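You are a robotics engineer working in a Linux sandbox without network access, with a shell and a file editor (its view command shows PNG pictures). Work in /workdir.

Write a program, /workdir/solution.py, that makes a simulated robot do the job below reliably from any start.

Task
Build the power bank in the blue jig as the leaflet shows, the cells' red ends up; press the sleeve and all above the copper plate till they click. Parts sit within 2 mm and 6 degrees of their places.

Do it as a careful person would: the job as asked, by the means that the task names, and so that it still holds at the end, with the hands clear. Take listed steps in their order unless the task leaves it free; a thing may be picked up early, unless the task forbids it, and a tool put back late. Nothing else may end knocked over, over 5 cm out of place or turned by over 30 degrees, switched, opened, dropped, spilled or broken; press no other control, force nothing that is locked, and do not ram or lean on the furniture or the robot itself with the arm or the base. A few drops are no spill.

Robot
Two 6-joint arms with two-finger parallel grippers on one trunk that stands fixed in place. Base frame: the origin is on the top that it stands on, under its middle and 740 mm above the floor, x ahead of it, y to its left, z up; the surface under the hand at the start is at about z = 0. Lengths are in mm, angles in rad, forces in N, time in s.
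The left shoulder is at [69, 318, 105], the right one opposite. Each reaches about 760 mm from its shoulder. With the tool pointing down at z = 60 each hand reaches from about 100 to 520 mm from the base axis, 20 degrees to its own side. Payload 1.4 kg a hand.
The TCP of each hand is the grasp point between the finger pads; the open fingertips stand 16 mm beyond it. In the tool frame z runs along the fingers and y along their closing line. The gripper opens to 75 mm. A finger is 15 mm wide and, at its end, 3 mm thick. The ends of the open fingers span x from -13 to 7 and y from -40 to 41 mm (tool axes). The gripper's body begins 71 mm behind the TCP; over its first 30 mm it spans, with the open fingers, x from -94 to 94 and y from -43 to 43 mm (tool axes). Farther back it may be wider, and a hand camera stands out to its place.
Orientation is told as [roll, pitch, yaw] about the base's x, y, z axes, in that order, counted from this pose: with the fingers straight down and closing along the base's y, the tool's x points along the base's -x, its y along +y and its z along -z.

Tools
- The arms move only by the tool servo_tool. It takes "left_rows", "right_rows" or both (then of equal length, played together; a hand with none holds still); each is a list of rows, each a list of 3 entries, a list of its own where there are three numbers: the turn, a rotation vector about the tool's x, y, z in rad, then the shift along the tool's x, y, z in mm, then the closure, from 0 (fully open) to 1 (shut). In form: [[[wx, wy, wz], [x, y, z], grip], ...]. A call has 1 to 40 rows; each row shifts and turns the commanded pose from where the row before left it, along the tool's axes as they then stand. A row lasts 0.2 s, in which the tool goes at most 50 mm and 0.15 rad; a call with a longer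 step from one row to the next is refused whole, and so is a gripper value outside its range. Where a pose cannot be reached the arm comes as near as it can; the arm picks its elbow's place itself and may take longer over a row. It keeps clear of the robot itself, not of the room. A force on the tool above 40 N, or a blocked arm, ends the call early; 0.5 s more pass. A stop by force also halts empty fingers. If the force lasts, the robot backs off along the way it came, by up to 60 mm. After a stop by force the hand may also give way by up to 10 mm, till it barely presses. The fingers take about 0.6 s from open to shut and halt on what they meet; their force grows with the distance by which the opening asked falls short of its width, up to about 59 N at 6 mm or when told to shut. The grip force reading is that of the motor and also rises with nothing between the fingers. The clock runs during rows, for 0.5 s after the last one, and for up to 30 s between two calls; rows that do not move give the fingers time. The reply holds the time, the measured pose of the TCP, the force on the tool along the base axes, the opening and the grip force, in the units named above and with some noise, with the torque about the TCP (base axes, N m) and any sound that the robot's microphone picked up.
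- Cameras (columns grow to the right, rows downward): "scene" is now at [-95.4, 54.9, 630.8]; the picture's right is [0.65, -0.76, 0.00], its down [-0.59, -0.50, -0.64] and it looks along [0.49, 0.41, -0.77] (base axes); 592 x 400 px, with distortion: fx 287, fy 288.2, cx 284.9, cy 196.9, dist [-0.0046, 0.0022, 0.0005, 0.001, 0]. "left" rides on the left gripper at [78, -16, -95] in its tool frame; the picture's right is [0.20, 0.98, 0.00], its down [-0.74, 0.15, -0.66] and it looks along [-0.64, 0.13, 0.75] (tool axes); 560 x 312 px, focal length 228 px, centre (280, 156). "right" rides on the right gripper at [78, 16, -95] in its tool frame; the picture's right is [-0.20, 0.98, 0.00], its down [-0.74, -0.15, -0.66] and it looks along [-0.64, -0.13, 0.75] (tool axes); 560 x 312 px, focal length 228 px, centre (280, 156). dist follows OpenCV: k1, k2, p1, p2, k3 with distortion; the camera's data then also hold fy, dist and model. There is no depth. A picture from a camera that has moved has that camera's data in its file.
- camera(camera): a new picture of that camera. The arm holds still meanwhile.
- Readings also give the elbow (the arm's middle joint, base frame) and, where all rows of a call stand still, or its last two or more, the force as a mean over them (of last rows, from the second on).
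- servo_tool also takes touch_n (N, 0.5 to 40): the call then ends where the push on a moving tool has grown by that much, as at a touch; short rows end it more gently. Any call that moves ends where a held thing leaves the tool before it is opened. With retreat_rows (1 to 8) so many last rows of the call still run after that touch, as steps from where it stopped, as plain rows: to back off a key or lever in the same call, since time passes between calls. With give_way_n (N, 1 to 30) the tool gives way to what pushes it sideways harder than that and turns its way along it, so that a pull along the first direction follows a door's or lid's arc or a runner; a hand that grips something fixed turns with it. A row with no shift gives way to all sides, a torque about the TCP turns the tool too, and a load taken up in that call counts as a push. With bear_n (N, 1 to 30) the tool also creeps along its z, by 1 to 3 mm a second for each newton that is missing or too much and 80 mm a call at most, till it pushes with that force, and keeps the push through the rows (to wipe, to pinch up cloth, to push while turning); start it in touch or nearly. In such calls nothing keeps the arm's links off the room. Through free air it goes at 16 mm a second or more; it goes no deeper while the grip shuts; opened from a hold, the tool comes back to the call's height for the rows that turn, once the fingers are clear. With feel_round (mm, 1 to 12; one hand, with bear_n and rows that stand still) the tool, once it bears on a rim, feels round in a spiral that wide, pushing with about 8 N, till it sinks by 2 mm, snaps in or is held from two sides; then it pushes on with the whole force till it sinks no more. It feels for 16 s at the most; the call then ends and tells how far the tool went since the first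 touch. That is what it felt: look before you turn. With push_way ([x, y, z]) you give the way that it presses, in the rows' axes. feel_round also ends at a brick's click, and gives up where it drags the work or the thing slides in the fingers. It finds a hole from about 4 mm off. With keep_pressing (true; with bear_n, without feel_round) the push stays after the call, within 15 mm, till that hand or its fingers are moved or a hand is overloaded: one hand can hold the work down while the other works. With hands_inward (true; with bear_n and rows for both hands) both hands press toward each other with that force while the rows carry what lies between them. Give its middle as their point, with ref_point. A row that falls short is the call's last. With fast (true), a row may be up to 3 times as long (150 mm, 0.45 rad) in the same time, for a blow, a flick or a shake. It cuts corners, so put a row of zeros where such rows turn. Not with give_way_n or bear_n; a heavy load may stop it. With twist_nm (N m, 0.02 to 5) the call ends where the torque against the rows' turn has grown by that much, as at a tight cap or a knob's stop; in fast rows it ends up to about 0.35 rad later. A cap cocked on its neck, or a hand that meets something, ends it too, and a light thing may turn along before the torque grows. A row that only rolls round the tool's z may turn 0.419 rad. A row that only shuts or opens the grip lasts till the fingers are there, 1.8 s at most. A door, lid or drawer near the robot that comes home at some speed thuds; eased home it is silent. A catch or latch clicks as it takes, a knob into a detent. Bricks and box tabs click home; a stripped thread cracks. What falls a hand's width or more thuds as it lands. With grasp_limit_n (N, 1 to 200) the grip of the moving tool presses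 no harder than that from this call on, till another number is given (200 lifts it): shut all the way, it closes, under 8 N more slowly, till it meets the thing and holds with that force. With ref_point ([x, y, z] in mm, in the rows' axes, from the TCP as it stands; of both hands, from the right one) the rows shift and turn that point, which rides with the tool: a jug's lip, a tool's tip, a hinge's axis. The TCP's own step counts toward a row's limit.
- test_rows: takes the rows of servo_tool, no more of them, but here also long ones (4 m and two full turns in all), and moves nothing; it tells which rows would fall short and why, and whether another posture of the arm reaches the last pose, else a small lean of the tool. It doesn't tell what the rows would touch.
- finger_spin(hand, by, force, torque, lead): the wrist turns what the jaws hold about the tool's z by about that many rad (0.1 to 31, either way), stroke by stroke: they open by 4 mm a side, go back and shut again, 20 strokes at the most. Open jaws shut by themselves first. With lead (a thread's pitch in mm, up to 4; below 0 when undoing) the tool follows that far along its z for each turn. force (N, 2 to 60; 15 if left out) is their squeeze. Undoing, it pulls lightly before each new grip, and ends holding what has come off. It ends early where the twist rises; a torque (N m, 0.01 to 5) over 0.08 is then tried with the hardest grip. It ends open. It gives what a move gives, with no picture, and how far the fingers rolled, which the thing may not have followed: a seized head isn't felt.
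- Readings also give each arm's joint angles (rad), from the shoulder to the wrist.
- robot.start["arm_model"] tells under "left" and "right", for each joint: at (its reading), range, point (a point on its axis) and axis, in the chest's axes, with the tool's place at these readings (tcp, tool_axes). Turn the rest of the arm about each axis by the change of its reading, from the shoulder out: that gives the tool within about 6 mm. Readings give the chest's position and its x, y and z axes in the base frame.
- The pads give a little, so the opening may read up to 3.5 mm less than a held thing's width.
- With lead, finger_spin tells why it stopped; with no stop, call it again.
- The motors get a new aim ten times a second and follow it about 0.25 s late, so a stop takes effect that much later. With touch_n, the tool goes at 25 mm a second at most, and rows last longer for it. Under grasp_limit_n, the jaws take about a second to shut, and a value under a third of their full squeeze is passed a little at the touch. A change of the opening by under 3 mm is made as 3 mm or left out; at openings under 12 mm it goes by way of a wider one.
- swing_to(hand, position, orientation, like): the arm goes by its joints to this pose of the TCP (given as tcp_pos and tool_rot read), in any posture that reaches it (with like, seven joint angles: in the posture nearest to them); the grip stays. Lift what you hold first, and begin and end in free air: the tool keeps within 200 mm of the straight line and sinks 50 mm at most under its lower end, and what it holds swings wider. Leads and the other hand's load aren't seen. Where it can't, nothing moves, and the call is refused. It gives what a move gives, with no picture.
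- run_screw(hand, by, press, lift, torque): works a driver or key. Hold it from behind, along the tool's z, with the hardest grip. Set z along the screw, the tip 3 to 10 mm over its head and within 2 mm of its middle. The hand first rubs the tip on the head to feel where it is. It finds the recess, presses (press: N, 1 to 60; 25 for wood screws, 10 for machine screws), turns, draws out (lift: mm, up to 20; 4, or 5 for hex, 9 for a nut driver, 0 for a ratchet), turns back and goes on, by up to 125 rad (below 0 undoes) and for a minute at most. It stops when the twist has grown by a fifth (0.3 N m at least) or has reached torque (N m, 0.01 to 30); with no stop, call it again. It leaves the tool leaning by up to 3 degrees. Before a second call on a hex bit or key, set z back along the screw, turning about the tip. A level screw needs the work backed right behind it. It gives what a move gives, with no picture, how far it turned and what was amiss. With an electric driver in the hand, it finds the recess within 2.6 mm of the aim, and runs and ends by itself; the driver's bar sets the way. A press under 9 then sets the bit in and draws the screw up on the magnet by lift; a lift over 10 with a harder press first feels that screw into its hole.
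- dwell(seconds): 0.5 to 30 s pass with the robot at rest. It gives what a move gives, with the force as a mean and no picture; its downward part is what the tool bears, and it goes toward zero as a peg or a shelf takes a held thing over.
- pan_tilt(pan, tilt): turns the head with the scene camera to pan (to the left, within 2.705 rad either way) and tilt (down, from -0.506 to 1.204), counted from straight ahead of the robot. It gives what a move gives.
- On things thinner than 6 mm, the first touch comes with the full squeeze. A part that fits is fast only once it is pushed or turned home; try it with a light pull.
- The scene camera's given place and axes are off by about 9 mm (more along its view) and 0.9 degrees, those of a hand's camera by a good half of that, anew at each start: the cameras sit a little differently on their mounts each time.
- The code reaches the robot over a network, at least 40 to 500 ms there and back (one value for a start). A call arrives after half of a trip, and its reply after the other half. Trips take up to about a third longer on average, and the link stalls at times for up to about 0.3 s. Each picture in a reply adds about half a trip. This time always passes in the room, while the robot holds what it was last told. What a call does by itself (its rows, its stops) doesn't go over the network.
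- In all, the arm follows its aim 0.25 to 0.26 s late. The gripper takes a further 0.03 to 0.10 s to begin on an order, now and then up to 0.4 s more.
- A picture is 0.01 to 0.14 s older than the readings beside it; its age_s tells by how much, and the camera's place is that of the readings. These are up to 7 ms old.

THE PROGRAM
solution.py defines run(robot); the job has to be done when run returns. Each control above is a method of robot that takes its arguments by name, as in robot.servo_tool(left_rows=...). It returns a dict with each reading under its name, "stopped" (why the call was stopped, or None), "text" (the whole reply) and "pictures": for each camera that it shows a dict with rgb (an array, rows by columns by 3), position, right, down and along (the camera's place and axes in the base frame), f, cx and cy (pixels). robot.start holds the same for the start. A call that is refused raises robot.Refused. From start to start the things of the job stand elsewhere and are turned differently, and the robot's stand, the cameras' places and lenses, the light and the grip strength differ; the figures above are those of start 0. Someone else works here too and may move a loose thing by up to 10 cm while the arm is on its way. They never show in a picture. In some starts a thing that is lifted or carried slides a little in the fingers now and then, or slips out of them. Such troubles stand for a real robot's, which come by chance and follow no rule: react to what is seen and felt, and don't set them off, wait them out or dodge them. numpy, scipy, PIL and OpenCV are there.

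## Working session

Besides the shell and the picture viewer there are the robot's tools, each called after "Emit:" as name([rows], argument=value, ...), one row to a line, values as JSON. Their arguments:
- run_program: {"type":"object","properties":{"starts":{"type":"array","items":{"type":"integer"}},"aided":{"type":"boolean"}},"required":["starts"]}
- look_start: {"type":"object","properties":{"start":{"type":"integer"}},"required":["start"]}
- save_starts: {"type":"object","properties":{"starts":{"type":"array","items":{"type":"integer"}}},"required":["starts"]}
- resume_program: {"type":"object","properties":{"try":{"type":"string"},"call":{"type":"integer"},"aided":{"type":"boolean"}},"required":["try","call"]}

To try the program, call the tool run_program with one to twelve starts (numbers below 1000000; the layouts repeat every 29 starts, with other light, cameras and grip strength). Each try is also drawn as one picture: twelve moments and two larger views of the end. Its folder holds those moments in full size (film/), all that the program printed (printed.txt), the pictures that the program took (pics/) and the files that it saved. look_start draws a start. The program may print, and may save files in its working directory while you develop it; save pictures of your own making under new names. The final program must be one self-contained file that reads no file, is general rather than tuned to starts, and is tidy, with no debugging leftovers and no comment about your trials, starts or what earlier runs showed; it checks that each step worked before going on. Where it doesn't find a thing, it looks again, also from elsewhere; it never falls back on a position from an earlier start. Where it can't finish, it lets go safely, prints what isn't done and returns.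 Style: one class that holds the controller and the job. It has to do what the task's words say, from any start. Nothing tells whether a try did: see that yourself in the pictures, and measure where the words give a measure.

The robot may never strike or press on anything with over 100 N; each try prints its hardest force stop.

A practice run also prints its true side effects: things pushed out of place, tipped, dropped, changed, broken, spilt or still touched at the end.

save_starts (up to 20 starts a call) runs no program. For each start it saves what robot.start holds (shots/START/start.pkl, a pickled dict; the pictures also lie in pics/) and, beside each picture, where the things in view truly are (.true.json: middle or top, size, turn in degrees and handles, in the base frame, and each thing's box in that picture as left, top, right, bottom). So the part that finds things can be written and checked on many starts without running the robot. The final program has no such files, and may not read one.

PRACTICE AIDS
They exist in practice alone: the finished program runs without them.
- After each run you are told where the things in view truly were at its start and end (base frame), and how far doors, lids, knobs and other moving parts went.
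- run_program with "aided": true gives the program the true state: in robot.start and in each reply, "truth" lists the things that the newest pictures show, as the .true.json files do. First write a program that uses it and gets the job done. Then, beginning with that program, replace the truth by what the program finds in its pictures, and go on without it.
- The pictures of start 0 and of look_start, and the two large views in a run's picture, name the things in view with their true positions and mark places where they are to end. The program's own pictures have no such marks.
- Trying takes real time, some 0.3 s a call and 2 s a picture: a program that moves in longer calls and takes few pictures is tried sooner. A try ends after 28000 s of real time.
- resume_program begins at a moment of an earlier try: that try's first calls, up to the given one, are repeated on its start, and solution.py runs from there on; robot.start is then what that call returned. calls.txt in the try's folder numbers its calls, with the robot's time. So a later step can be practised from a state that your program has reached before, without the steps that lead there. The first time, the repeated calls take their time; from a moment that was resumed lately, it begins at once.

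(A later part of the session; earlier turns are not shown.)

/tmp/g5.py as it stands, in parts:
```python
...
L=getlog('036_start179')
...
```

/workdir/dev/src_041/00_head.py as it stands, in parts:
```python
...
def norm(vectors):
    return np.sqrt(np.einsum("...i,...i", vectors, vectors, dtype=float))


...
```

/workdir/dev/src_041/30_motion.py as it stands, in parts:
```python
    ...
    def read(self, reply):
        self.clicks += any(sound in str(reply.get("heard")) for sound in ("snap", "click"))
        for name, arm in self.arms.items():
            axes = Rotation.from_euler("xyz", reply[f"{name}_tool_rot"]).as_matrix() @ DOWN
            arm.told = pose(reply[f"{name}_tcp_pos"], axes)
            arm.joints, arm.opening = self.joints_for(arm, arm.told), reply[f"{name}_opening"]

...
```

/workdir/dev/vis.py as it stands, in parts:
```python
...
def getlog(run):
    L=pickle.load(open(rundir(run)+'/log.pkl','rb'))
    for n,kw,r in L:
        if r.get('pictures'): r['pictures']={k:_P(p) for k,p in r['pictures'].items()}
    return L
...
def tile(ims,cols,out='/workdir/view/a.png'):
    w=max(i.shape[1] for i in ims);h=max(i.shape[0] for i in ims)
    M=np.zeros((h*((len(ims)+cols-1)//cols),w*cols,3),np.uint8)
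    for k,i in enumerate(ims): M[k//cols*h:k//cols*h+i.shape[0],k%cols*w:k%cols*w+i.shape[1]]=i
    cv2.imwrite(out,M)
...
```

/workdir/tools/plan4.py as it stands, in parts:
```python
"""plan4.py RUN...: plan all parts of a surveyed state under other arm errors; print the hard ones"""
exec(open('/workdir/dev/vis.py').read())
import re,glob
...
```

```bash
cd /workdir; grep -n "MARK" runs/042_start224/log.txt | tail -3; awk '/MARK.*built cell/{n=NR} {a[NR]=$0} END{for(i=n;i<=NR;i++) print a[i]}' runs/042_start224/log.txt | grep -v "sight [^s]\|sight spring\|guess [^s]" | cut -c1-170 | head -50
```

```text
1104:== MARK 348 aimed cell cpu 123 wall 1152 rss 359
1110:== MARK 354 built cell cpu 123 wall 1180 rss 359
1317:== MARK 445 end cpu 164 wall 1459 rss 360
== MARK 354 built cell cpu 123 wall 1180 rss 359
   #357 PIC 111 left
explore left 42.11 ['sleeve'] []
  guess sleeve []
   #359 PIC 112 left
explore left 39.62 ['sleeve'] []
   #361 PIC 113 left
explore left 39.54 ['sleeve'] []
   #364 PIC 114 right
explore right 39.5 ['sleeve'] []
   #367 PIC 115 left
explore left 39.33 ['sleeve'] []
   #370 PIC 116 right
explore right 39.3 ['sleeve'] []
   #372 PIC 117 right
explore right 39.15 ['sleeve'] []
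  guess sleeve [(0.0, array([ 46., 221.,  -1.]), 1.0)]
   #374 PIC 118 right
explore right 39.1 ['sleeve'] []
   #376 PIC 119 right
explore right 39.1 ['sleeve'] []
   #378 PIC 120 right
explore right 39.07 ['sleeve'] []
  guess sleeve []
   #380 PIC 121 right
explore right 38.92 ['sleeve'] []
   #382 PIC 122 right
explore right 38.77 ['sleeve'] []
   #384 PIC 123 right
explore right 38.75 ['sleeve'] []
   #386 PIC 124 right
explore right 38.74 ['sleeve'] []
   #388 PIC 125 right
explore right 38.71 ['sleeve'] []
  guess sleeve []
   #390 PIC 126 right
explore right 38.66 ['sleeve'] []
  guess sleeve [(0.01, array([ 22., 240.,  -0.]), 1.0)]
   #392 PIC 127 right
explore right 38.62 ['sleeve'] []
   #394 PIC 128 right
explore right 38.62 ['sleeve'] []
   #396 PIC 129 right
explore right 38.62 ['sleeve'] []
   #398 PIC 130 right
explore right 38.61 ['sleeve'] []
   #400 PIC 131 right
explore right 38.6 ['sleeve'] []
   #402 PIC 132 right
explore right 38.53 ['sleeve'] []
```

```bash
cd /workdir && grep -n "sleeve" runs/042_start227/log.txt | grep -v explore | cut -c1-150 | head -40;  grep -n "MARK" runs/042_start227/log.txt | tail -4; echo; grep -n -i "stop" runs/042_start226/log.txt | cut -c1-220
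```

```text
245:  guess sleeve []
281:  guess sleeve []
319:  guess sleeve [(0.45, array([308., 435.,   0.]), 1.0), (0.45, array([308., 436.,   0.]), 1.0)]
320:  NEW sleeve 69 0.12 [308.47 435.85  32.55] 1.0 []
418:  sight sleeve 69 0.39 0.99 0.39 0.56 [ 0.1  -0.52  0.56 -0.03]
422:  guess sleeve []
430:  sight sleeve 69 0.29 0.97 0.28 0.83 [ 0.17  0.87 -0.11  2.24]
436:  guess sleeve [(0.33, array([312., 433.,   3.]), 1.0), (0.26, array([313., 432.,   2.]), 1.0)]
437:  NEW sleeve 95 0.24 [311.62 432.6   32.84] 1.0 [('sleeve', 69)]
445:  sight sleeve 95 0.27 0.93 0.25 0.97 [-0.18 -0.07 -0.41  1.5 ]
446:  guess sleeve [(0.28, array([312., 432.,   3.]), 1.0), (0.19, array([312., 433.,   1.]), 1.0)]
459:  sight sleeve 95 0.34 0.91 0.29 0.6 [-0.26  1.38  0.09  0.96]
462:  guess sleeve []
523:  sight sleeve 95 0.49 0.95 0.46 0.52 [-0.13 -0.67  1.07  0.25]
524:  guess sleeve []
534:  guess sleeve []
582:  sight sleeve 95 0.36 0.92 0.32 0.62 [ 0.22 -1.8   0.41  0.75]
583:  guess sleeve [(0.32, array([320., 438.,   0.]), 1.0), (0.31, array([319., 437.,   0.]), 1.0)]
595:  sight sleeve 95 0.37 1.0 0.37 0.79 [-0.09 -0.92  0.29  0.54]
625:  guess sleeve []
633:  sight sleeve 95 0.41 0.99 0.4 0.82 [-0.3   0.93 -1.44  0.67]
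684:[('jig', [261.0, 60.0, 7.0], 1.0), ('foot', [60.0, 300.0, 1.0], 1.0), ('foot', [60.0, -300.0, 2.0], 1.0), ('cell', [334.0, 252.0, 32.0], 1.0), ('b
980:  sight sleeve 95 0.4 0.97 0.39 0.34 [-0.25  0.84 -0.21  0.06]
1068:  sight sleeve 95 0.29 0.99 0.29 0.19 [-0.1   0.24  0.41  0.54]
1097:  sight sleeve 95 0.0 0.8 0.0 0.0 [0. 0. 0. 0.]
1117:  guess sleeve []
1127:  sight sleeve 95 0.34 0.99 0.34 0.27 [-0.26  0.84 -0.12 -0.58]
1178:  guess sleeve []
1210:  sight sleeve 95 0.18 0.92 0.16 0.58 [-0.04 -0.39 -0.31  0.06]
1211:  guess sleeve []
1309:  guess sleeve []
1368:  guess sleeve []
1388:  guess sleeve []
1543:  guess sleeve []
1577:  guess sleeve []
1649:  guess sleeve [(0.03, array([ 53., 218.,   0.]), 1.0)]
1693:  guess sleeve [(0.05, array([ 66., 227.,  -0.]), 1.0), (0.01, array([ 66., 217.,   0.]), 1.0)]
1778:  guess sleeve []
1849:PLAN sleeve left 6.19 [320.37 433.97   0.38] [ 0.14  0.   -0.99] 73
1851:  sight sleeve 95 0.39 0.99 0.38 0.89 [-0.32 -0.09  0.7   0.66]
1840:== MARK 777 aimed cell cpu 371 wall 2286 rss 375
1848:== MARK 787 built cell cpu 371 wall 2342 rss 375
1859:== MARK 796 lost cpu 372 wall 2361 rss 376
2048:== MARK 897 end cpu 421 wall 2696 rss 377

714:   #288 r n=9 {} pos [170.2, -86.9, 73.9] F [-0.2, 0.7, 0.4] op 0.0 stopped in row 7 (right hand): the held thing left the tool; the commanded pose is now the measured one 
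1736:   #729 r n=9 {} pos [300.6, -53.8, 32.2] F [2.7, 3.1, 2.4] op 17.9 stopped in row 8 (right hand): the force on the tool passed its limit at 40 N (the readings are from after the stop); the commanded pose is now the
1737:   #730 r n=17 {} pos [301.0, -53.8, 32.7] F [3.9, 5.1, 1.8] op 17.9 stopped in row 4 (right hand): the force on the tool passed its limit at 40 N (the readings are from after the stop); the commanded pose is now th
1739:   #731 r n=10 {} pos [300.7, -53.1, 33.4] F [5.7, 4.8, 2.4] op 17.9 stopped in row 4 (right hand): the force on the tool passed its limit at 40 N (the readings are from after the stop); the commanded pose is now th
1741:   #732 r n=15 {} pos [301.0, -53.4, 34.3] F [0.4, 1.3, 0.2] op 17.9 stopped in row 4 (right hand): the force on the tool passed its limit at 40 N (the readings are from after the stop); the commanded pose is now th
1743:   #733 r n=18 {} pos [301.2, -53.3, 34.7] F [-0.1, 0.2, -0.5] op 17.9 stopped in row 3 (right hand): the force on the tool passed its limit at 40 N (the readings are from after the stop); the commanded pose is now 
1745:   #734 r n=23 {} pos [300.4, -52.5, 35.2] F [0.4, -0.5, -0.7] op 17.9 stopped in row 4 (right hand): the force on the tool passed its limit at 40 N (the readings are from after the stop); the commanded pose is now 
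```

View /workdir/runs/042_start227/film.png

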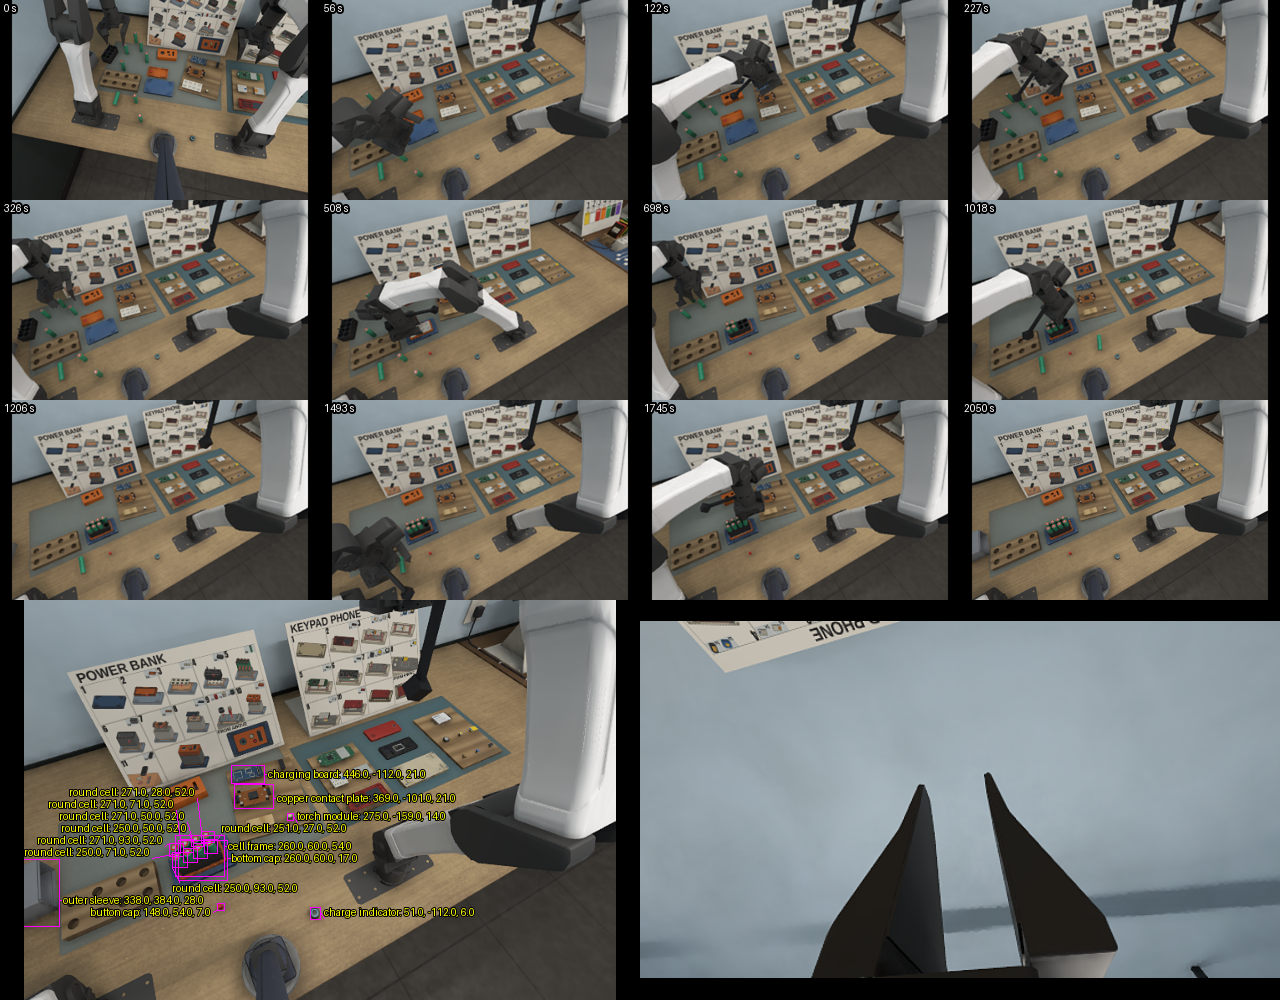

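```bash
cd /workdir && sed -n '1849,1862p' runs/042_start227/log.txt | cut -c1-230; echo; sed -n '1722,1760p' runs/042_start226/log.txt | cut -c1-150; echo; grep -n "sleeve" runs/042_start224/log.txt | grep -v "explore\|\[\]" | cut -c1-150 | head -40
```

```text
PLAN sleeve left 6.19 [320.37 433.97   0.38] [ 0.14  0.   -0.99] 73
   #790 PIC 224 left
  sight sleeve 95 0.39 0.99 0.38 0.89 [-0.32 -0.09  0.7   0.66]
  spot sleeve 0.38 0.89 [ 0.08 -0.09 -0.29 -0.08  0.65  0.63]
   #792 PIC 225 left
  spot sleeve 0.36 0.93 [ 0.06 -0.08 -0.24  0.13  0.29  0.67]
  land [ 0.06  0.63 -0.01]
   #795 l n=1 {'grasp_limit_n': 55} pos [316.9, 442.6, 61.1] F [-2.0, -1.2, 0.4] op 55.4  
   #796 l n=10 {} pos [320.0, 442.6, 145.1] F [0.7, 2.3, 1.9] op 0.0 stopped in row 10 (left hand): the held thing left the tool; the commanded pose is now the measured one 
  LOST sleeve
== MARK 796 lost cpu 372 wall 2361 rss 376
   #799 PIC 226 left
explore left 330.84 ['sleeve'] []
  guess sleeve [(0.19, array([275., 384.,  -2.]), 1.0), (0.12, array([275., 374.,  -2.]), 1.0)]

  sight rack 77 0.74 1.0 0.74 0.77 [ 0.12 -1.53 -0.14  0.46]
  stands [(0.12, 1.0), (0.09, 0.9)]
  spot indicator 0.0 0.0 [0. 0. 0. 0. 0. 0.]
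   #714 PIC 201 right
  stands [(0.06, 1.0), (0.06, 0.9)]
  spot indicator 0.0 0.0 [0. 0. 0. 0. 0. 0.]
  ground -1.74 1.27 3.12
  grounded -1.6 [-0.   -0.   -8.93  0.34  1.25 -1.84]
  land [ 0.05 -1.33  4.55]
  land [ 0.34 -0.92  4.39]
  land [-0.7   0.34  4.61]
  land [-0.6   0.23  4.44]
  land [ 0.04 -0.12  4.12]
   #728 r n=1 {'grasp_limit_n': 55} pos [299.1, -53.1, 31.1] F [2.5, 0.9, 7.4] op 17.9  
   #729 r n=9 {} pos [300.6, -53.8, 32.2] F [2.7, 3.1, 2.4] op 17.9 stopped in row 8 (right hand): the force on the tool passed its limit at 40 N (the
   #730 r n=17 {} pos [301.0, -53.8, 32.7] F [3.9, 5.1, 1.8] op 17.9 stopped in row 4 (right hand): the force on the tool passed its limit at 40 N (th
  NOWAY
   #731 r n=10 {} pos [300.7, -53.1, 33.4] F [5.7, 4.8, 2.4] op 17.9 stopped in row 4 (right hand): the force on the tool passed its limit at 40 N (th
  NOWAY
   #732 r n=15 {} pos [301.0, -53.4, 34.3] F [0.4, 1.3, 0.2] op 17.9 stopped in row 4 (right hand): the force on the tool passed its limit at 40 N (th
  NOWAY
   #733 r n=18 {} pos [301.2, -53.3, 34.7] F [-0.1, 0.2, -0.5] op 17.9 stopped in row 3 (right hand): the force on the tool passed its limit at 40 N (
  NOWAY
   #734 r n=23 {} pos [300.4, -52.5, 35.2] F [0.4, -0.5, -0.7] op 17.9 stopped in row 4 (right hand): the force on the tool passed its limit at 40 N (
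  NOWAY
  ABANDON
   #741 PIC 202 right
explore right 329.28 ['indicator'] [('indicator', 0.11)]
  sight jig 1 0.57 0.81 0.41 0.69 [-0.08 -0.28 -0.34 -0.09]
  sight top cap 4 0.03 0.27 0.0 0.77 [-0.   -0.82  0.05 -0.21]
  guess top cap [(0.76, array([364., -92.,  -1.]), 1.0), (0.76, array([364., -92.,  -1.]), 1.0)]
  NEW top cap 135 0.52 [364.66 -92.11  12.33] 1.0 [('top cap', 4)]
  guess indicator [(0.29, array([ 298., -121.,   12.]), 0.0)]
  guess indicator []
  guess indicator []
  guess indicator []
   #743 PIC 203 right
explore right 261.85 ['indicator'] [('indicator', 0.11)]
  sight jig 1 0.71 0.87 0.58 0.65 [ 0.01 -1.24  0.    0.18]

136:  guess sleeve [(0.1, array([ 55., 242.,   0.]), 1.0), (0.08, array([ 56., 229.,   0.]), 1.0)]
320:  guess sleeve [(0.3, array([413., 381.,  -2.]), 1.0), (0.27, array([412., 383.,  -1.]), 1.0)]
337:  sight sleeve 84 0.29 0.82 0.22 0.76 [ 0.22 -0.6  -0.21 -1.06]
340:  guess sleeve [(0.22, array([414., 380.,  -1.]), 1.0), (0.17, array([416., 375.,   0.]), 1.0)]
381:  sight sleeve 84 0.34 0.86 0.27 0.61 [ 0.57 -3.5   2.84 -1.39]
384:  guess sleeve [(0.27, array([410., 381.,  -0.]), 1.0), (0.26, array([410., 382.,  -0.]), 1.0)]
390:  sight sleeve 84 0.31 0.91 0.26 1.0 [ 0.38 -2.59  3.59 -1.5 ]
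394:  guess sleeve [(0.26, array([411., 384.,  -1.]), 1.0), (0.2, array([409., 386.,  -0.]), 1.0)]
404:  sight sleeve 84 0.4 0.79 0.28 1.0 [ 0.23  1.07  2.82 -1.63]
407:  guess sleeve [(0.22, array([410., 389.,  -1.]), 1.0)]
424:  sight sleeve 84 0.4 0.94 0.36 0.91 [ 0.39 -0.44  1.56 -1.89]
425:  guess sleeve [(0.13, array([416., 388.,  -1.]), 1.0)]
481:  sight sleeve 84 0.01 0.14 0.0 0.91 [0.01 0.86 0.62 0.43]
517:  guess sleeve [(0.11, array([ 55., 251.,   0.]), 1.0), (0.05, array([ 37., 251.,  -1.]), 1.0)]
534:  sight sleeve 84 0.05 0.07 0.0 0.95 [-0.05  2.11  1.4   1.17]
535:  guess sleeve [(0.37, array([437., 449.,  -3.]), 1.0), (0.37, array([437., 449.,  -3.]), 1.0)]
1077:  guess sleeve [(0.02, array([  48., -225.,   -0.]), 1.0), (0.0, array([  48., -213.,   -0.]), 1.0)]
1142:  guess sleeve [(0.0, array([ 46., 221.,  -1.]), 1.0)]
1192:  guess sleeve [(0.01, array([ 22., 240.,  -0.]), 1.0)]
```

```bash
cd /workdir && python tools/sum.py 042 2>&1 | cut -c1-700 | head -30
```

```text
042_start213 surveyed@107: ex35 | bottom cap@266: Pc rr AGAIN rr AGAIN rrr AGAIN rrrrr AGAIN rrrr AGAIN rrrr AGAIN rrrr AGAIN Pc rrr AGAIN rrr c0.51 | spring plate@322: SHIFT(cell) Pp rrrrr AGAIN rrrrr c0.4 | cell frame@344: Pf r c0.64 | cell@364: Pr c0.53 | cell@383: Pr r c0.59 | cell@401: Pr c0.54 | cell@420: Pr r c0.44 | cell@439: Pl c0.51 | cell@503: SHIFT(cell) SHIFT(cell) RIVAL MISSED SHIFT(cell) Pr r c0.46 | cell@529: ex4 Pr c0.53 | cell@585: Pr SLID AGAIN AGAIN AGAIN Pr SLID r c0.56 | sleeve@614: Pl rrrrrppp snap p c0.37 | copper plate@634: Pp c0.59 | board@660: Pr rrrrrp snap p c0.55 | button@834: SHIFT(butt) Pr pppp AGAIN rrrrrpppp AGAIN rrrrrpppp AGAIN SHIFT(butt) SHIFT(butt) Pr r
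042_start221 surveyed@78: ex22 | bottom cap@102: Pc rrr c0.51 | spring plate@128: Pp rrrrr c0.57 | cell frame@153: Pf r c0.69 | cell@171: Pr c0.56 | cell@189: Pr c0.59 | cell@213: Pr rr c0.58 | cell@234: Pr r c0.52 | cell@255: Pr r c0.63 | cell@275: Pl r c0.64 | cell@297: Pl c0.5 | cell@319: ex1 Pr r c0.48 | sleeve@348: Pl rrrrrppp snap p c0.42 | copper plate@368: Pp r c0.64 | board@397: Pr rrrrrpp snap p c0.65 | button@562: SHIFT(butt) Pr pppp AGAIN pppp AGAIN rpppp AGAIN SHIFT(butt) SHIFT(butt) Pr rrrrrp snap p c0.77 | torch@593: Pr rrrrrp snap p c0.73 | indicator@624: Pr rrrrrp snap p c0.48 | top cap@651: Pc rrrrrpp snap p c0.72 | port cover@686: Pc rrrrr c0.93 p snap p c0.91 | end@687:  
042_start222 surveyed@55: ex13 | bottom cap@77: Pc r c0.53 | spring plate@263: Pp rrrrr AGAIN rrrrr AGAIN rrrrr AGAIN rrrrr AGAIN rrrrr AGAIN rrrrr AGAIN rrrrr AGAIN Pp rrrrr c0.32 | cell frame@286: Pf r c0.75 | cell@304: Pl c0.56 | cell@322: Pl c0.56 | cell@340: Pl c0.63 | cell@359: Pl r c0.57 | cell@378: Pl r c0.64 | cell@397: Pl r c0.64 | cell@416: Pl r c0.65 | cell@456: SHIFT(cell) SLID Pl r c0.62 | sleeve@485: Pl rrrrppp snap p c0.38 | copper plate@506: Pp r c0.68 | board@535: Pl rrrrrpp snap p c0.6 | button@602: SHIFT(butt) GONE MISSED ex1 SHIFT(butt) STOP#568 STOP#569 Pl rrrrrp snap p c0.76 | torch@657: SHIFT(torc) Pl rrrrrp snap p c0.76 | indicator@690: Pl rrrrrp snap p c0.4 | top ca
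042_start223 surveyed@57: ex14 | bottom cap@91: Pc GONE MISSED ex2 Pc rr c0.5 | spring plate@118: Pp rrrrr c0.48 | cell frame@143: Pf c0.69 | cell@161: Pl c0.58 | cell@179: Pl c0.6 | cell@198: Pl r c0.64 | cell@217: Pl r c0.59 | cell@237: Pl r c0.58 | cell@256: Pl r c0.67 | cell@274: Pl c0.62 | cell@306: Pl SLIP#281 LOST ex3 Pl SLID c0.65 | sleeve@333: Pl rrrrrpp snap p c0.42 | copper plate@360: Pp c0.67 | board@387: Pl rrrrrpp snap p c0.57 | button@558: SHIFT(butt) Pl pppp AGAIN pppp AGAIN rrrrrpppp AGAIN SHIFT(butt) SHIFT(butt) Pl rrrrrp snap p c0.74 | torch@592: Pr rrrrrp snap p c0.65 | indicator@623: Pr rrrrrp snap p c0.47 | top cap@651: Pc rrrrrpp snap p c0.72 | port cover@690: Pc c0.9 
042_start224 surveyed@116: ex40 | bottom cap@142: Pc rrrrr c0.5 | spring plate@165: Pp r c0.53 | cell frame@190: Pf c0.52 | cell@209: Pl r c0.6 | cell@228: Pl r c0.58 | cell@246: Pl c0.53 | cell@264: Pl c0.58 | cell@282: Pl c0.62 | cell@301: Pl r c0.55 | cell@319: Pl c0.61 | cell@354: ex8 Pr c0.52 | end@445: ex40 | cpu 164 wall 1459 rss 360 
042_start225 surveyed@49: ex10 | bottom cap@70: Pc c0.54 | spring plate@100: Pp rrrrr c0.41 | cell frame@125: Pf r c0.74 | cell@144: Pl r c0.72 | cell@163: Pl r c0.66 | cell@189: Pl SLIP#170 LOST Pl c0.68 | cell@210: Pl r c0.65 | cell@229: Pl r c0.59 | cell@249: Pl c0.71 | cell@267: Pl c0.66 | cell@292: ex3 Pl r c0.62 | sleeve@325: Pl rrrrrpp snap p c0.46 | copper plate@346: Pp r c0.64 | board@375: Pl rrrrrpp snap p c0.62 | button@545: SHIFT(butt) Pl pppp AGAIN pppp AGAIN pppp AGAIN SHIFT(butt) SHIFT(butt) Pl rrrrrp snap p c0.85 | torch@572: Pl rp snap p c0.67 | indicator@609: Pl rrrrrp snap p c0.47 | top cap@637: Pc rrrrrp snap p c0.76 | port cover@703: Pc rrrrr AGAIN rrrrr c0.94 ppp snap p
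042_start226 surveyed@48: ex9 | bottom cap@89: Pc r AGAIN rrrrr c0.52 | spring plate@115: Pp rrrrr c0.48 | cell frame@138: Pf r c0.71 | cell@159: Pr c0.65 | cell@178: Pr r c0.61 | cell@196: Pr c0.6 | cell@214: Pr c0.53 | cell@235: Pr r c0.58 | cell@253: Pr c0.51 | cell@274: Pr r c0.58 | cell@374: SHIFT(cell) SLIP#288 LOST ex2 SHIFT(cell) RIVAL MISSED SHIFT(cell) GONE MISSED ex2 SHIFT(cell) RIVAL MISSED SHIFT(cell) MISSED SHIFT(cell) Pr c0.49 | sleeve@407: Pl rrrrrppp snap p c0.37 | copper plate@426: Pp c0.69 | board@454: Pr rrrrrpp snap p c0.66 | button@500: SHIFT(butt) Pr snap p c0.76 | torch@532: Pr rrrrrp snap p c0.81 | indicator@805: SHIFT(indi) BLOCKED MISSED SHIFT(indi) RIVAL MISSED SH
042_start227 surveyed@105: ex35 | bottom cap@174: SHIFT(butt) SLID Pc SLIP#145 LOST ex3 Pc r c0.43 | spring plate@201: Pp rrrrr c0.47 | cell frame@224: Pf c0.61 | cell@244: Pl c0.57 | cell@270: Pl c0.51 | cell@289: Pl r c0.61 | cell@307: Pl c0.56 | cell@333: Pl SLIP#314 LOST Pl c0.55 | cell@478: SHIFT(cell) RIVAL MISSED SHIFT(cell) SLIP#358 NOWAY LOST ex6 SHIFT(cell) RIVAL MISSED SHIFT(cell) GONE MISSED SHIFT(cell) SHIFT(cell) GONE MISSED SHIFT(cell) SHIFT(cell) Pl c0.57 | cell@544: ex4 SHIFT(cell) RIVAL MISSED SHIFT(cell) GONE MISSED SHIFT(cell) Pl r c0.53 | cell@787: ex3 SHIFT(cell) GONE MISSED ex2 SHIFT(cell) RIVAL MISSED SHIFT(cell) GONE MISSED ex2 SHIFT(cell) RIVAL MISSED SHIFT(cell) GO
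042_start228 surveyed@69: ex20 | bottom cap@95: Pc rrrrr c0.62 | spring plate@122: Pp rrrrr c0.61 | cell frame@148: Pf r c0.66 | cell@167: Pr c0.67 | cell@188: Pr r c0.65 | cell@207: Pr r c0.59 | cell@225: Pr c0.53 | cell@245: Pr c0.59 | cell@265: Pr c0.5 | cell@289: ex2 Pr rr c0.63 | cell@310: Pr r c0.55 | sleeve@339: Pl rrrrrppp snap p c0.33 | copper plate@360: Pp r c0.73 | board@387: Pr rrrrrpp snap p c0.65 | button@439: SHIFT(butt) Pr r snap p c0.8 | torch@492: SHIFT(torc) Pr rrrrrp snap p c0.78 | indicator@527: Pr rrrrrp snap p c0.49 | top cap@554: Pc rrrrrpp snap p c0.78 | port cover@591: Pc rrrrr c0.91 p snap p c0.94 | end@592:  | cpu 110 wall 1944 rss 338 
042_start229 surveyed@52: ex10 | bottom cap@74: Pc r c0.66 | spring plate@114: SHIFT(cell) Pp rrrrr c0.56 | cell frame@138: Pf r c0.73 | cell@157: Pr c0.7 | cell@178: Pr c0.66 | cell@198: Pr r c0.68 | cell@216: Pr c0.57 | cell@235: Pr r c0.52 | cell@254: Pl c0.69 | cell@274: Pr r c0.81 | cell@293: Pl c0.66 | sleeve@325: Pl rrrrrppp snap p c0.44 | copper plate@347: Pp r c0.7 | board@408: Pr rrrrrpppppppp AGAIN rrrrrpp snap p c0.68 | button@473: SHIFT(butt) GONE MISSED ex2 SHIFT(butt) Pr rrrrrp snap p c0.81 | torch@502: Pr rrrrrp snap p c0.94 | indicator@537: Pr rrrrrp snap p c0.43 | top cap@560: Pc rrp snap p c0.79 | port cover@591: Pc c0.96 pp snap p c0.98 | end@592:  | cpu 107 wall 1707 rss
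```

```bash
cd /workdir && sed -n '318,322p;530,540p' runs/042_start224/log.txt | cut -c1-150; grep -n "PIC" runs/042_start224/log.txt | awk -F: '($1>300&&$1<345)||($1>370&&$1<430)||($1>520&&$1<540)' | cut -c1-40 | tr '\n' ' '; sed -n '/def grade/,/def [a-z_]*(self.*$/p' src/20_vision.py | head -60; sed -n '/def grade/,$p' src/20_vision.py | head -50
```

```text
  sight torch 53 0.64 1.0 0.64 1.0 [-1.93 -1.5   2.04 -2.11]
  sight button 55 0.9 0.8 0.34 0.22 [-0.06 -2.61  2.09 -0.88]
  guess sleeve [(0.3, array([413., 381.,  -2.]), 1.0), (0.27, array([412., 383.,  -1.]), 1.0)]
  NEW sleeve 84 0.03 [414.13 379.73  32.44] 1.0 []
  guess top cap [(0.23, array([337.,  81.,  -1.]), 1.0), (0.16, array([337.,  81.,  -0.]), 1.0)]
  guess sleeve []
  guess cell frame []
   #81 PIC 37 left
explore left 103.06 ['cell', 'sleeve', 'board'] [('sleeve', 0.07)]
  sight sleeve 84 0.05 0.07 0.0 0.95 [-0.05  2.11  1.4   1.17]
  guess sleeve [(0.37, array([437., 449.,  -3.]), 1.0), (0.37, array([437., 449.,  -3.]), 1.0)]
  guess cell frame []
  guess cell frame [(0.06, array([476., 480.,   0.]), 1.0), (0.02, array([459., 450.,   0.]), 1.0)]
   #83 PIC 38 left
explore left 94.28 ['cell', 'sleeve', 'board'] []
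  sight bottom cap 19 0.53 0.99 0.52 0.94 [-0.42 -1.23 -0.65 -1.01]
314:   #33 PIC 14 left 335:   #35 PIC 15 left 379:   #41 PIC 18 left 388:   #43 PIC 19 left 402:   #45 PIC 20 left 410:   #47 PIC 21 left 419:   #49 PIC 22 left 422:   #51 PIC 23 left 427:   #53 PIC 24 left 528:   #79 PIC 36 left 532:   #81 PIC 37 left 538:   #83 PIC 38 left     def grade(self, view, parts, found, others=()):
        """Gives a fit its quality, from its edges and from the colours of its first part."""
        found.fill = self.fill(view, parts[0][0], found.pose @ parts[0][1], others)
        found.quality = found.score * found.fill ** 1.5 * min(1.0, found.count / 15)
        return found

    def locate(self, view, parts, start, doubt, reach, swing, others=()):
    def grade(self, view, parts, found, others=()):
        """Gives a fit its quality, from its edges and from the colours of its first part."""
        found.fill = self.fill(view, parts[0][0], found.pose @ parts[0][1], others)
        found.quality = found.score * found.fill ** 1.5 * min(1.0, found.count / 15)
        return found

    def locate(self, view, parts, start, doubt, reach, swing, others=()):
        """Searches round a pose and fits the most promising places; gives the best fit."""
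        others = self.before(view, parts, start, others, reach)
        fits = [self.grade(view, parts, self.fit(view, parts, start, doubt, others, first), others)
                for _, first in self.search(view, parts, start, reach, swing, others) or [(0, start)]]
        return max(fits, key=lambda found: found.quality)
```

```bash
cd /workdir && python tools/raw.py 042_start224:33,35,43,53,79,81,83,85,87 cols=3 sc=0.9; sed -n '/def fill/,/def grade/p' src/20_vision.py; sed -n '/def colour_map/,/^    def [a-z]/p' src/20_vision.py;  sed -n '/def view_of/,/^    def [a-z]/p' src/20_vision.py
```

```text
    def fill(self, view, name, place, others=()):
        """How well the faces of a shape show their colours, from 0 to 1."""
        model, eye = self.models[name], carry(inverse(place), view.pose[:3, 3])
        scale = view.f / norm(eye)
        walls = model.rims[(model.rims[:, 8] == 0)
                           & (model.rims[:, 6] != list(COLOURS).index("steel"))][::1 + int(model.radius / 20)]
        facing = (unit(eye - np.c_[walls[:, :2], walls[:, 5]])[:, :2] * walls[:, 2:4]).sum(1)
        walls = walls[(facing > 0.3) & (facing * (walls[:, 5] - walls[:, 4]) * scale > 4)]
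        mirrors = (model.spots[:, 3] == list(COLOURS).index("steel")) & (place[2, 2] < 0.5)
        spots = np.vstack([np.c_[walls[:, :2], walls[:, 4:6] @ (1 - k, k), walls[:, 6]] for k in (0.4, 0.7)]
                          + [model.spots[~mirrors]] * int(unit(eye - Z * model.top)[2] > 0.3))
        points = carry(place, spots[:, :3])
        pixels = self.project(view, points)
        shown = (self.lookup(view.free, pixels) > 0) & ((pixels > 0) & (pixels < view.free.shape[::-1])).all(1)
        for other, where in [(name, place)] + list(others):
            shown[shown] = ~self.hides(other, where, view.pose[:3, 3], points[shown])
        colours = spots[shown, 3].astype(int)
        like = self.likeness(self.lookup(view.tones, pixels[shown]), colours)
        each = [like[colours == colour].mean() for colour in np.unique(colours) if (colours == colour).sum() > 5]
        fill = like.mean() * (0.4 + 0.6 * min(1.0, min(each) / 0.5)) if each else None
        if name == "torch" and abs(place[2, 2]) < 0.5:
            return self.sheen(view, name, place) * (1 if fill is None else fill)
        return 0.8 if fill is None else fill

    def sheen(self, view, name, place):
        """How clearly a lying steel cylinder shows a bright streak from end to end and no farther, from 0 to 1."""
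        model, eye = self.models[name], carry(inverse(place), view.pose[:3, 3])
        angles = np.arctan2(eye[1], eye[0]) + np.linspace(-1.2, 1.2, 9)
        levels = model.top * np.array([-0.25, 0.17, 0.38, 0.62, 0.83, 1.25])
        lines = [[turn(Z * angle) @ (model.half[0] - 1, 0, level) for level in levels] for angle in angles]
        tones = self.lookup(view.tones, self.project(view, carry(place, lines)))
        along, beyond = tones[:, 1:-1], tones[:, [0, -1]]
        streaks = (along[..., 2].min(1) - beyond[..., 2].max(1)) * self.likeness(along, "steel").min(1)
        sheen = np.clip(0.55 + 1.2 * streaks.max() - np.ptp(along[..., 2], axis=1).mean(), 0.2, 1)
        return np.interp(abs(unit(eye - Z * model.top / 2)[2]), (0.75, 0.9), (sheen, 0.8))

    def wrong_end(self, views, name, place):
        """Whether the view that best shows an end of a part has the top's mark on the bottom, or none on the top."""
        top, radius = self.models[name].top, self.models[name].half[0] - 1
        offers = []
        for view, (way, level) in itertools.product(views, ((1, top), (-1, 0))):
            end = carry(place, Z * level)
            shown = self.shows(view, end) and self.lookup(view.free, self.project(view, end)) > 0
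            offers.append((shown * way * unit(view.pose[:3, 3] - end) @ place[:3, 2], level, view))
        facing, level, view = max(offers, key=lambda offer: offer[0])
        place = self.fit(view, [(name, np.eye(4))], place, spread(2, 5, 1.5, 1)).pose
        tint, marked, plain = MARKS[name]
        rings = carry(place, [self.spiral((share * radius,) * 3, level) for share in (*marked, plain)])
        tones = self.lookup(view.tones, self.project(view, rings))[..., :2] @ tint
        contrast = np.percentile(tones[:-1], 80) - np.median(tones[-1])
        self.say("  end", name, facing, level, contrast)
        return facing > 2.7 / radius and (contrast < 0.1 if level else contrast > 0.18)

    def grade(self, view, parts, found, others=()):
    def colour_map(self, view, colour):
        if colour not in view.maps:
            tones = view.tones
            if colour == "glint":
                light = np.uint8(np.clip(tones[::2, ::2, 2] * 80 + 128, 0, 255))
                round_about = cv2.resize(cv2.medianBlur(light, 21), view.free.shape[::-1]) / 80 - 1.6
                tones = tones - round_about[..., None] * (0, 0, 1, 0)
            view.maps[colour] = np.float32(self.likeness(tones, colour))
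        return view.maps[colour]

    @staticmethod
    def edge_maps(view):
    def view_of(self, camera, picture):
        """A picture without its distortion, with all that is known of its camera."""
        rgb, f = np.asarray(picture["rgb"]), picture["f"]
        centre = np.array([picture["cx"], picture["cy"]]) - 0.5
        if "dist" in picture:
            lens = np.array([[f, 0, centre[0]], [0, picture["fy"], centre[1]], [0, 0, 1]])
            even = np.array([[f, 0, centre[0]], [0, f, centre[1]], [0, 0, 1]])
            rgb = cv2.undistort(rgb, lens, np.array(picture["dist"], float), None, even)
        image = cv2.GaussianBlur(rgb.astype(np.float32), (0, 0), 0.5)
        logs = np.log(cv2.GaussianBlur(image, (0, 0), 0.5) + 10)
        tones = np.dstack([logs[..., 0] - logs[..., 1], logs[..., 2] - logs[..., 1], logs.mean(2)])
        sample = tones[::3, ::3].reshape(-1, 3)
        casts = self.casts.setdefault(camera, [])
        wood = np.array([0.16, -0.29, 4.75])
        for _ in range(4):
            near = sample[(norm(sample[:, :2] - wood[:2]) < 0.11) & (sample[:, 2] > 3.9)]
            wood = np.median(near, 0) if len(near) > 300 else wood
        casts.append(wood)
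        tones -= np.median(casts, 0) - (0.16, -0.29, 0)
        tones = np.dstack([tones, cv2.GaussianBlur(tones[..., 0] + tones[..., 1], (0, 0), 1.0)])
        left, _, right = np.linalg.svd(np.c_[picture["right"], picture["down"], picture["along"]])
        told = pose(picture["position"], left @ right)
        return Record(camera=camera, image=image, tones=tones, f=f, centre=centre, told=told,
                      pose=told, free=np.ones(rgb.shape[:2], np.uint8), maps={}, seen=[], denied=[])

    def mask_fingers(self, view, margin=3):
```

View /workdir/view/a.png

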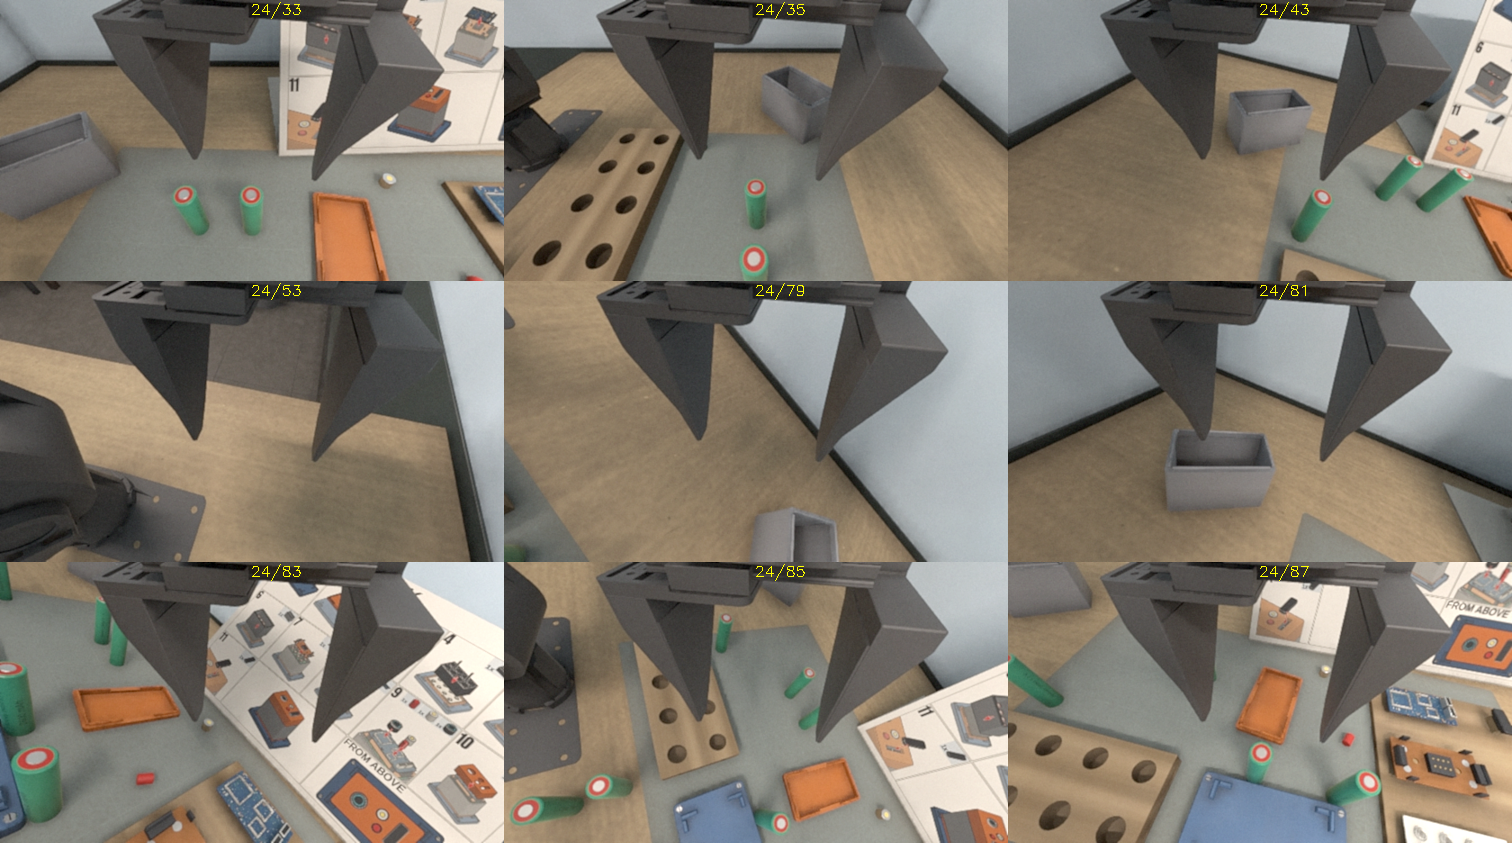

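```bash
cd /workdir && awk '/MARK 544 built/{f=1} f' runs/042_start227/log.txt | grep "SHIFT\|stands\|spot\|RIVAL\|GONE\|MISSED\|PIC\|end cell\|BLOCK\|put\|ground\|NEW cell" | cut -c1-150 | sed -n 1,64p
```

```text
   #546 PIC 147 left
  NEW cell 165 0.33 [153.21 163.96   8.86] 0.0 []
   #548 PIC 148 left
  end cell 0.88 0 0.1
   #550 PIC 149 left
SHIFT cell [185.49 162.75   8.73] ('left', np.float64(39.05728556104215), array([375.  , 213.75,   0.  ]), np.float64(1.0), array([-0.74,  0.  , -0.67
   #553 PIC 150 left
   #555 PIC 151 left
  stands [(0.06, 1.0), (0.52, 1.0), (0.26, 0.0), (0.06, 1.0), (0.06, 1.0)]
  end cell 0.56 65 0.22
  spot cell 0.05 1.0 [-0.01 -0.   -0.15  0.42 -0.09  0.05]
  GONE cell
  MISSED cell 29.6
   #558 PIC 152 left
  NEW cell 168 0.31 [153.62 163.58   8.81] 0.0 []
   #560 PIC 153 left
SHIFT cell [121.   164.5    8.84] ('right', np.float64(13.723808936992171), array([ 121.85, -177.5 ,    8.9 ]), np.float64(6.123233995736766e-17), arr
   #564 PIC 154 right
   #566 PIC 155 right
  stands [(0.57, 1.0), (0.58, 1.0), (0.57, 1.0), (0.29, 1.0), (0.29, -0.0), (0.57, 1.0), (0.57, 1.0), (0.28, -0.0), (0.1, 1.0)]
  end cell 0.59 0 0.3
  RIVAL
  MISSED cell 34.0
SHIFT cell [183.94 162.51  11.44] ('left', np.float64(43.188390371368826), array([405.  , 303.75,   0.  ]), np.float64(1.0), array([-0.74,  0.  , -0.6
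   #572 PIC 156 left
   #574 PIC 157 left
  stands [(0.06, 1.0), (0.53, 1.0), (0.06, 1.0), (0.14, 0.0), (0.06, 1.0)]
  end cell 0.52 65 0.25
  spot cell 0.05 1.0 [ 0.04  0.06  0.07  1.11  0.11 -0.34]
  GONE cell
  MISSED cell 29.6
   #577 PIC 158 left
  NEW cell 170 0.42 [152.97 163.48   8.84] 0.0 []
  end cell 0.99 0 0.02
   #579 PIC 159 left
SHIFT cell [120.33 164.06   8.97] ('left', np.float64(16.658131295246555), array([150.  , 171.25,   8.9 ]), np.float64(6.123233995736766e-17), array([
   #583 PIC 160 left
   #585 PIC 161 left
  stands [(0.52, 1.0), (0.52, 1.0), (0.53, 1.0), (0.2, 1.0), (0.24, -0.1), (0.53, 1.0), (0.53, 1.0), (0.23, -0.0), (0.2, 1.0)]
  end cell 0.57 0 0.24
  RIVAL
  MISSED cell 35.7
SHIFT cell [185.91 161.78   8.1 ] ('left', np.float64(53.739783615082175), array([375.  , 288.75,   0.  ]), np.float64(1.0), array([-0.74,  0.  , -0.6
   #589 PIC 162 left
   #591 PIC 163 left
  stands [(0.06, 1.0), (0.55, 1.0), (0.29, 0.0), (0.06, 1.0), (0.06, 1.0)]
  end cell 0.56 65 0.23
  spot cell 0.06 1.0 [ 0.04  0.06 -0.1   0.74 -0.16 -0.32]
  GONE cell
  MISSED cell 29.6
   #594 PIC 164 left
  NEW cell 173 0.4 [153.11 163.36   8.84] 0.0 []
   #596 PIC 165 left
SHIFT cell [185.84 162.35   8.8 ] ('left', np.float64(57.06320702142861), array([375.  , 138.75,   0.  ]), np.float64(1.0), array([-0.74,  0.  , -0.67
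   #599 PIC 166 left
   #601 PIC 167 left
  stands [(0.06, 1.0), (0.55, 1.0), (0.36, -0.0), (0.06, 1.0), (0.06, 1.0)]
  end cell 0.46 65 0.23
  spot cell 0.05 1.0 [ 0.    0.   -0.03  0.23 -0.   -0.06]
  GONE cell
  MISSED cell 29.6
   #604 PIC 168 left
  NEW cell 175 0.23 [153.31 163.03   8.84] 0.0 []
  end cell 0.94 0 0.35
```

```bash
cd /workdir && cat > /tmp/z.py <<'E'
exec(open('/workdir/dev/vis.py').read())
ims=[]
for a in sys.argv[1:]:
  run,ns=a.split(':');L=getlog(run)
  for n in map(int,ns.split(',')):
    while L[n][0]!='camera': n+=1
    h,p=list(L[n][2]['pictures'].items())[0];im=p['rgb'][...,::-1][::-1,::-1]
    a_=im.astype(np.float32)+3;g=np.uint8((a_[...,1]>1.35*a_[...,2])&(a_[...,1]>1.05*a_[...,0]))
    k,l,st,c=cv2.connectedComponentsWithStats(g)
    j=1+np.argmax(st[1:,4]/(1+(norm(c[1:]-(280,230))/70)**4));x,y=np.clip(c[j].astype(int),(60,60),(500,252))
    im=(255*np.clip(im/235,0,1)**.75).astype(np.uint8)[y-60:y+60,x-60:x+60]
    im=cv2.resize(im,(300,300),interpolation=cv2.INTER_CUBIC);cv2.putText(im,f'{run[-3:]}/{n}',(3,14),0,.5,(0,255,255));ims.append(im)
tile(ims,5)
E
python /tmp/z.py 042_start227:548,553,555,564,566,572,574,577,583,585
```

```text
(no output)
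```

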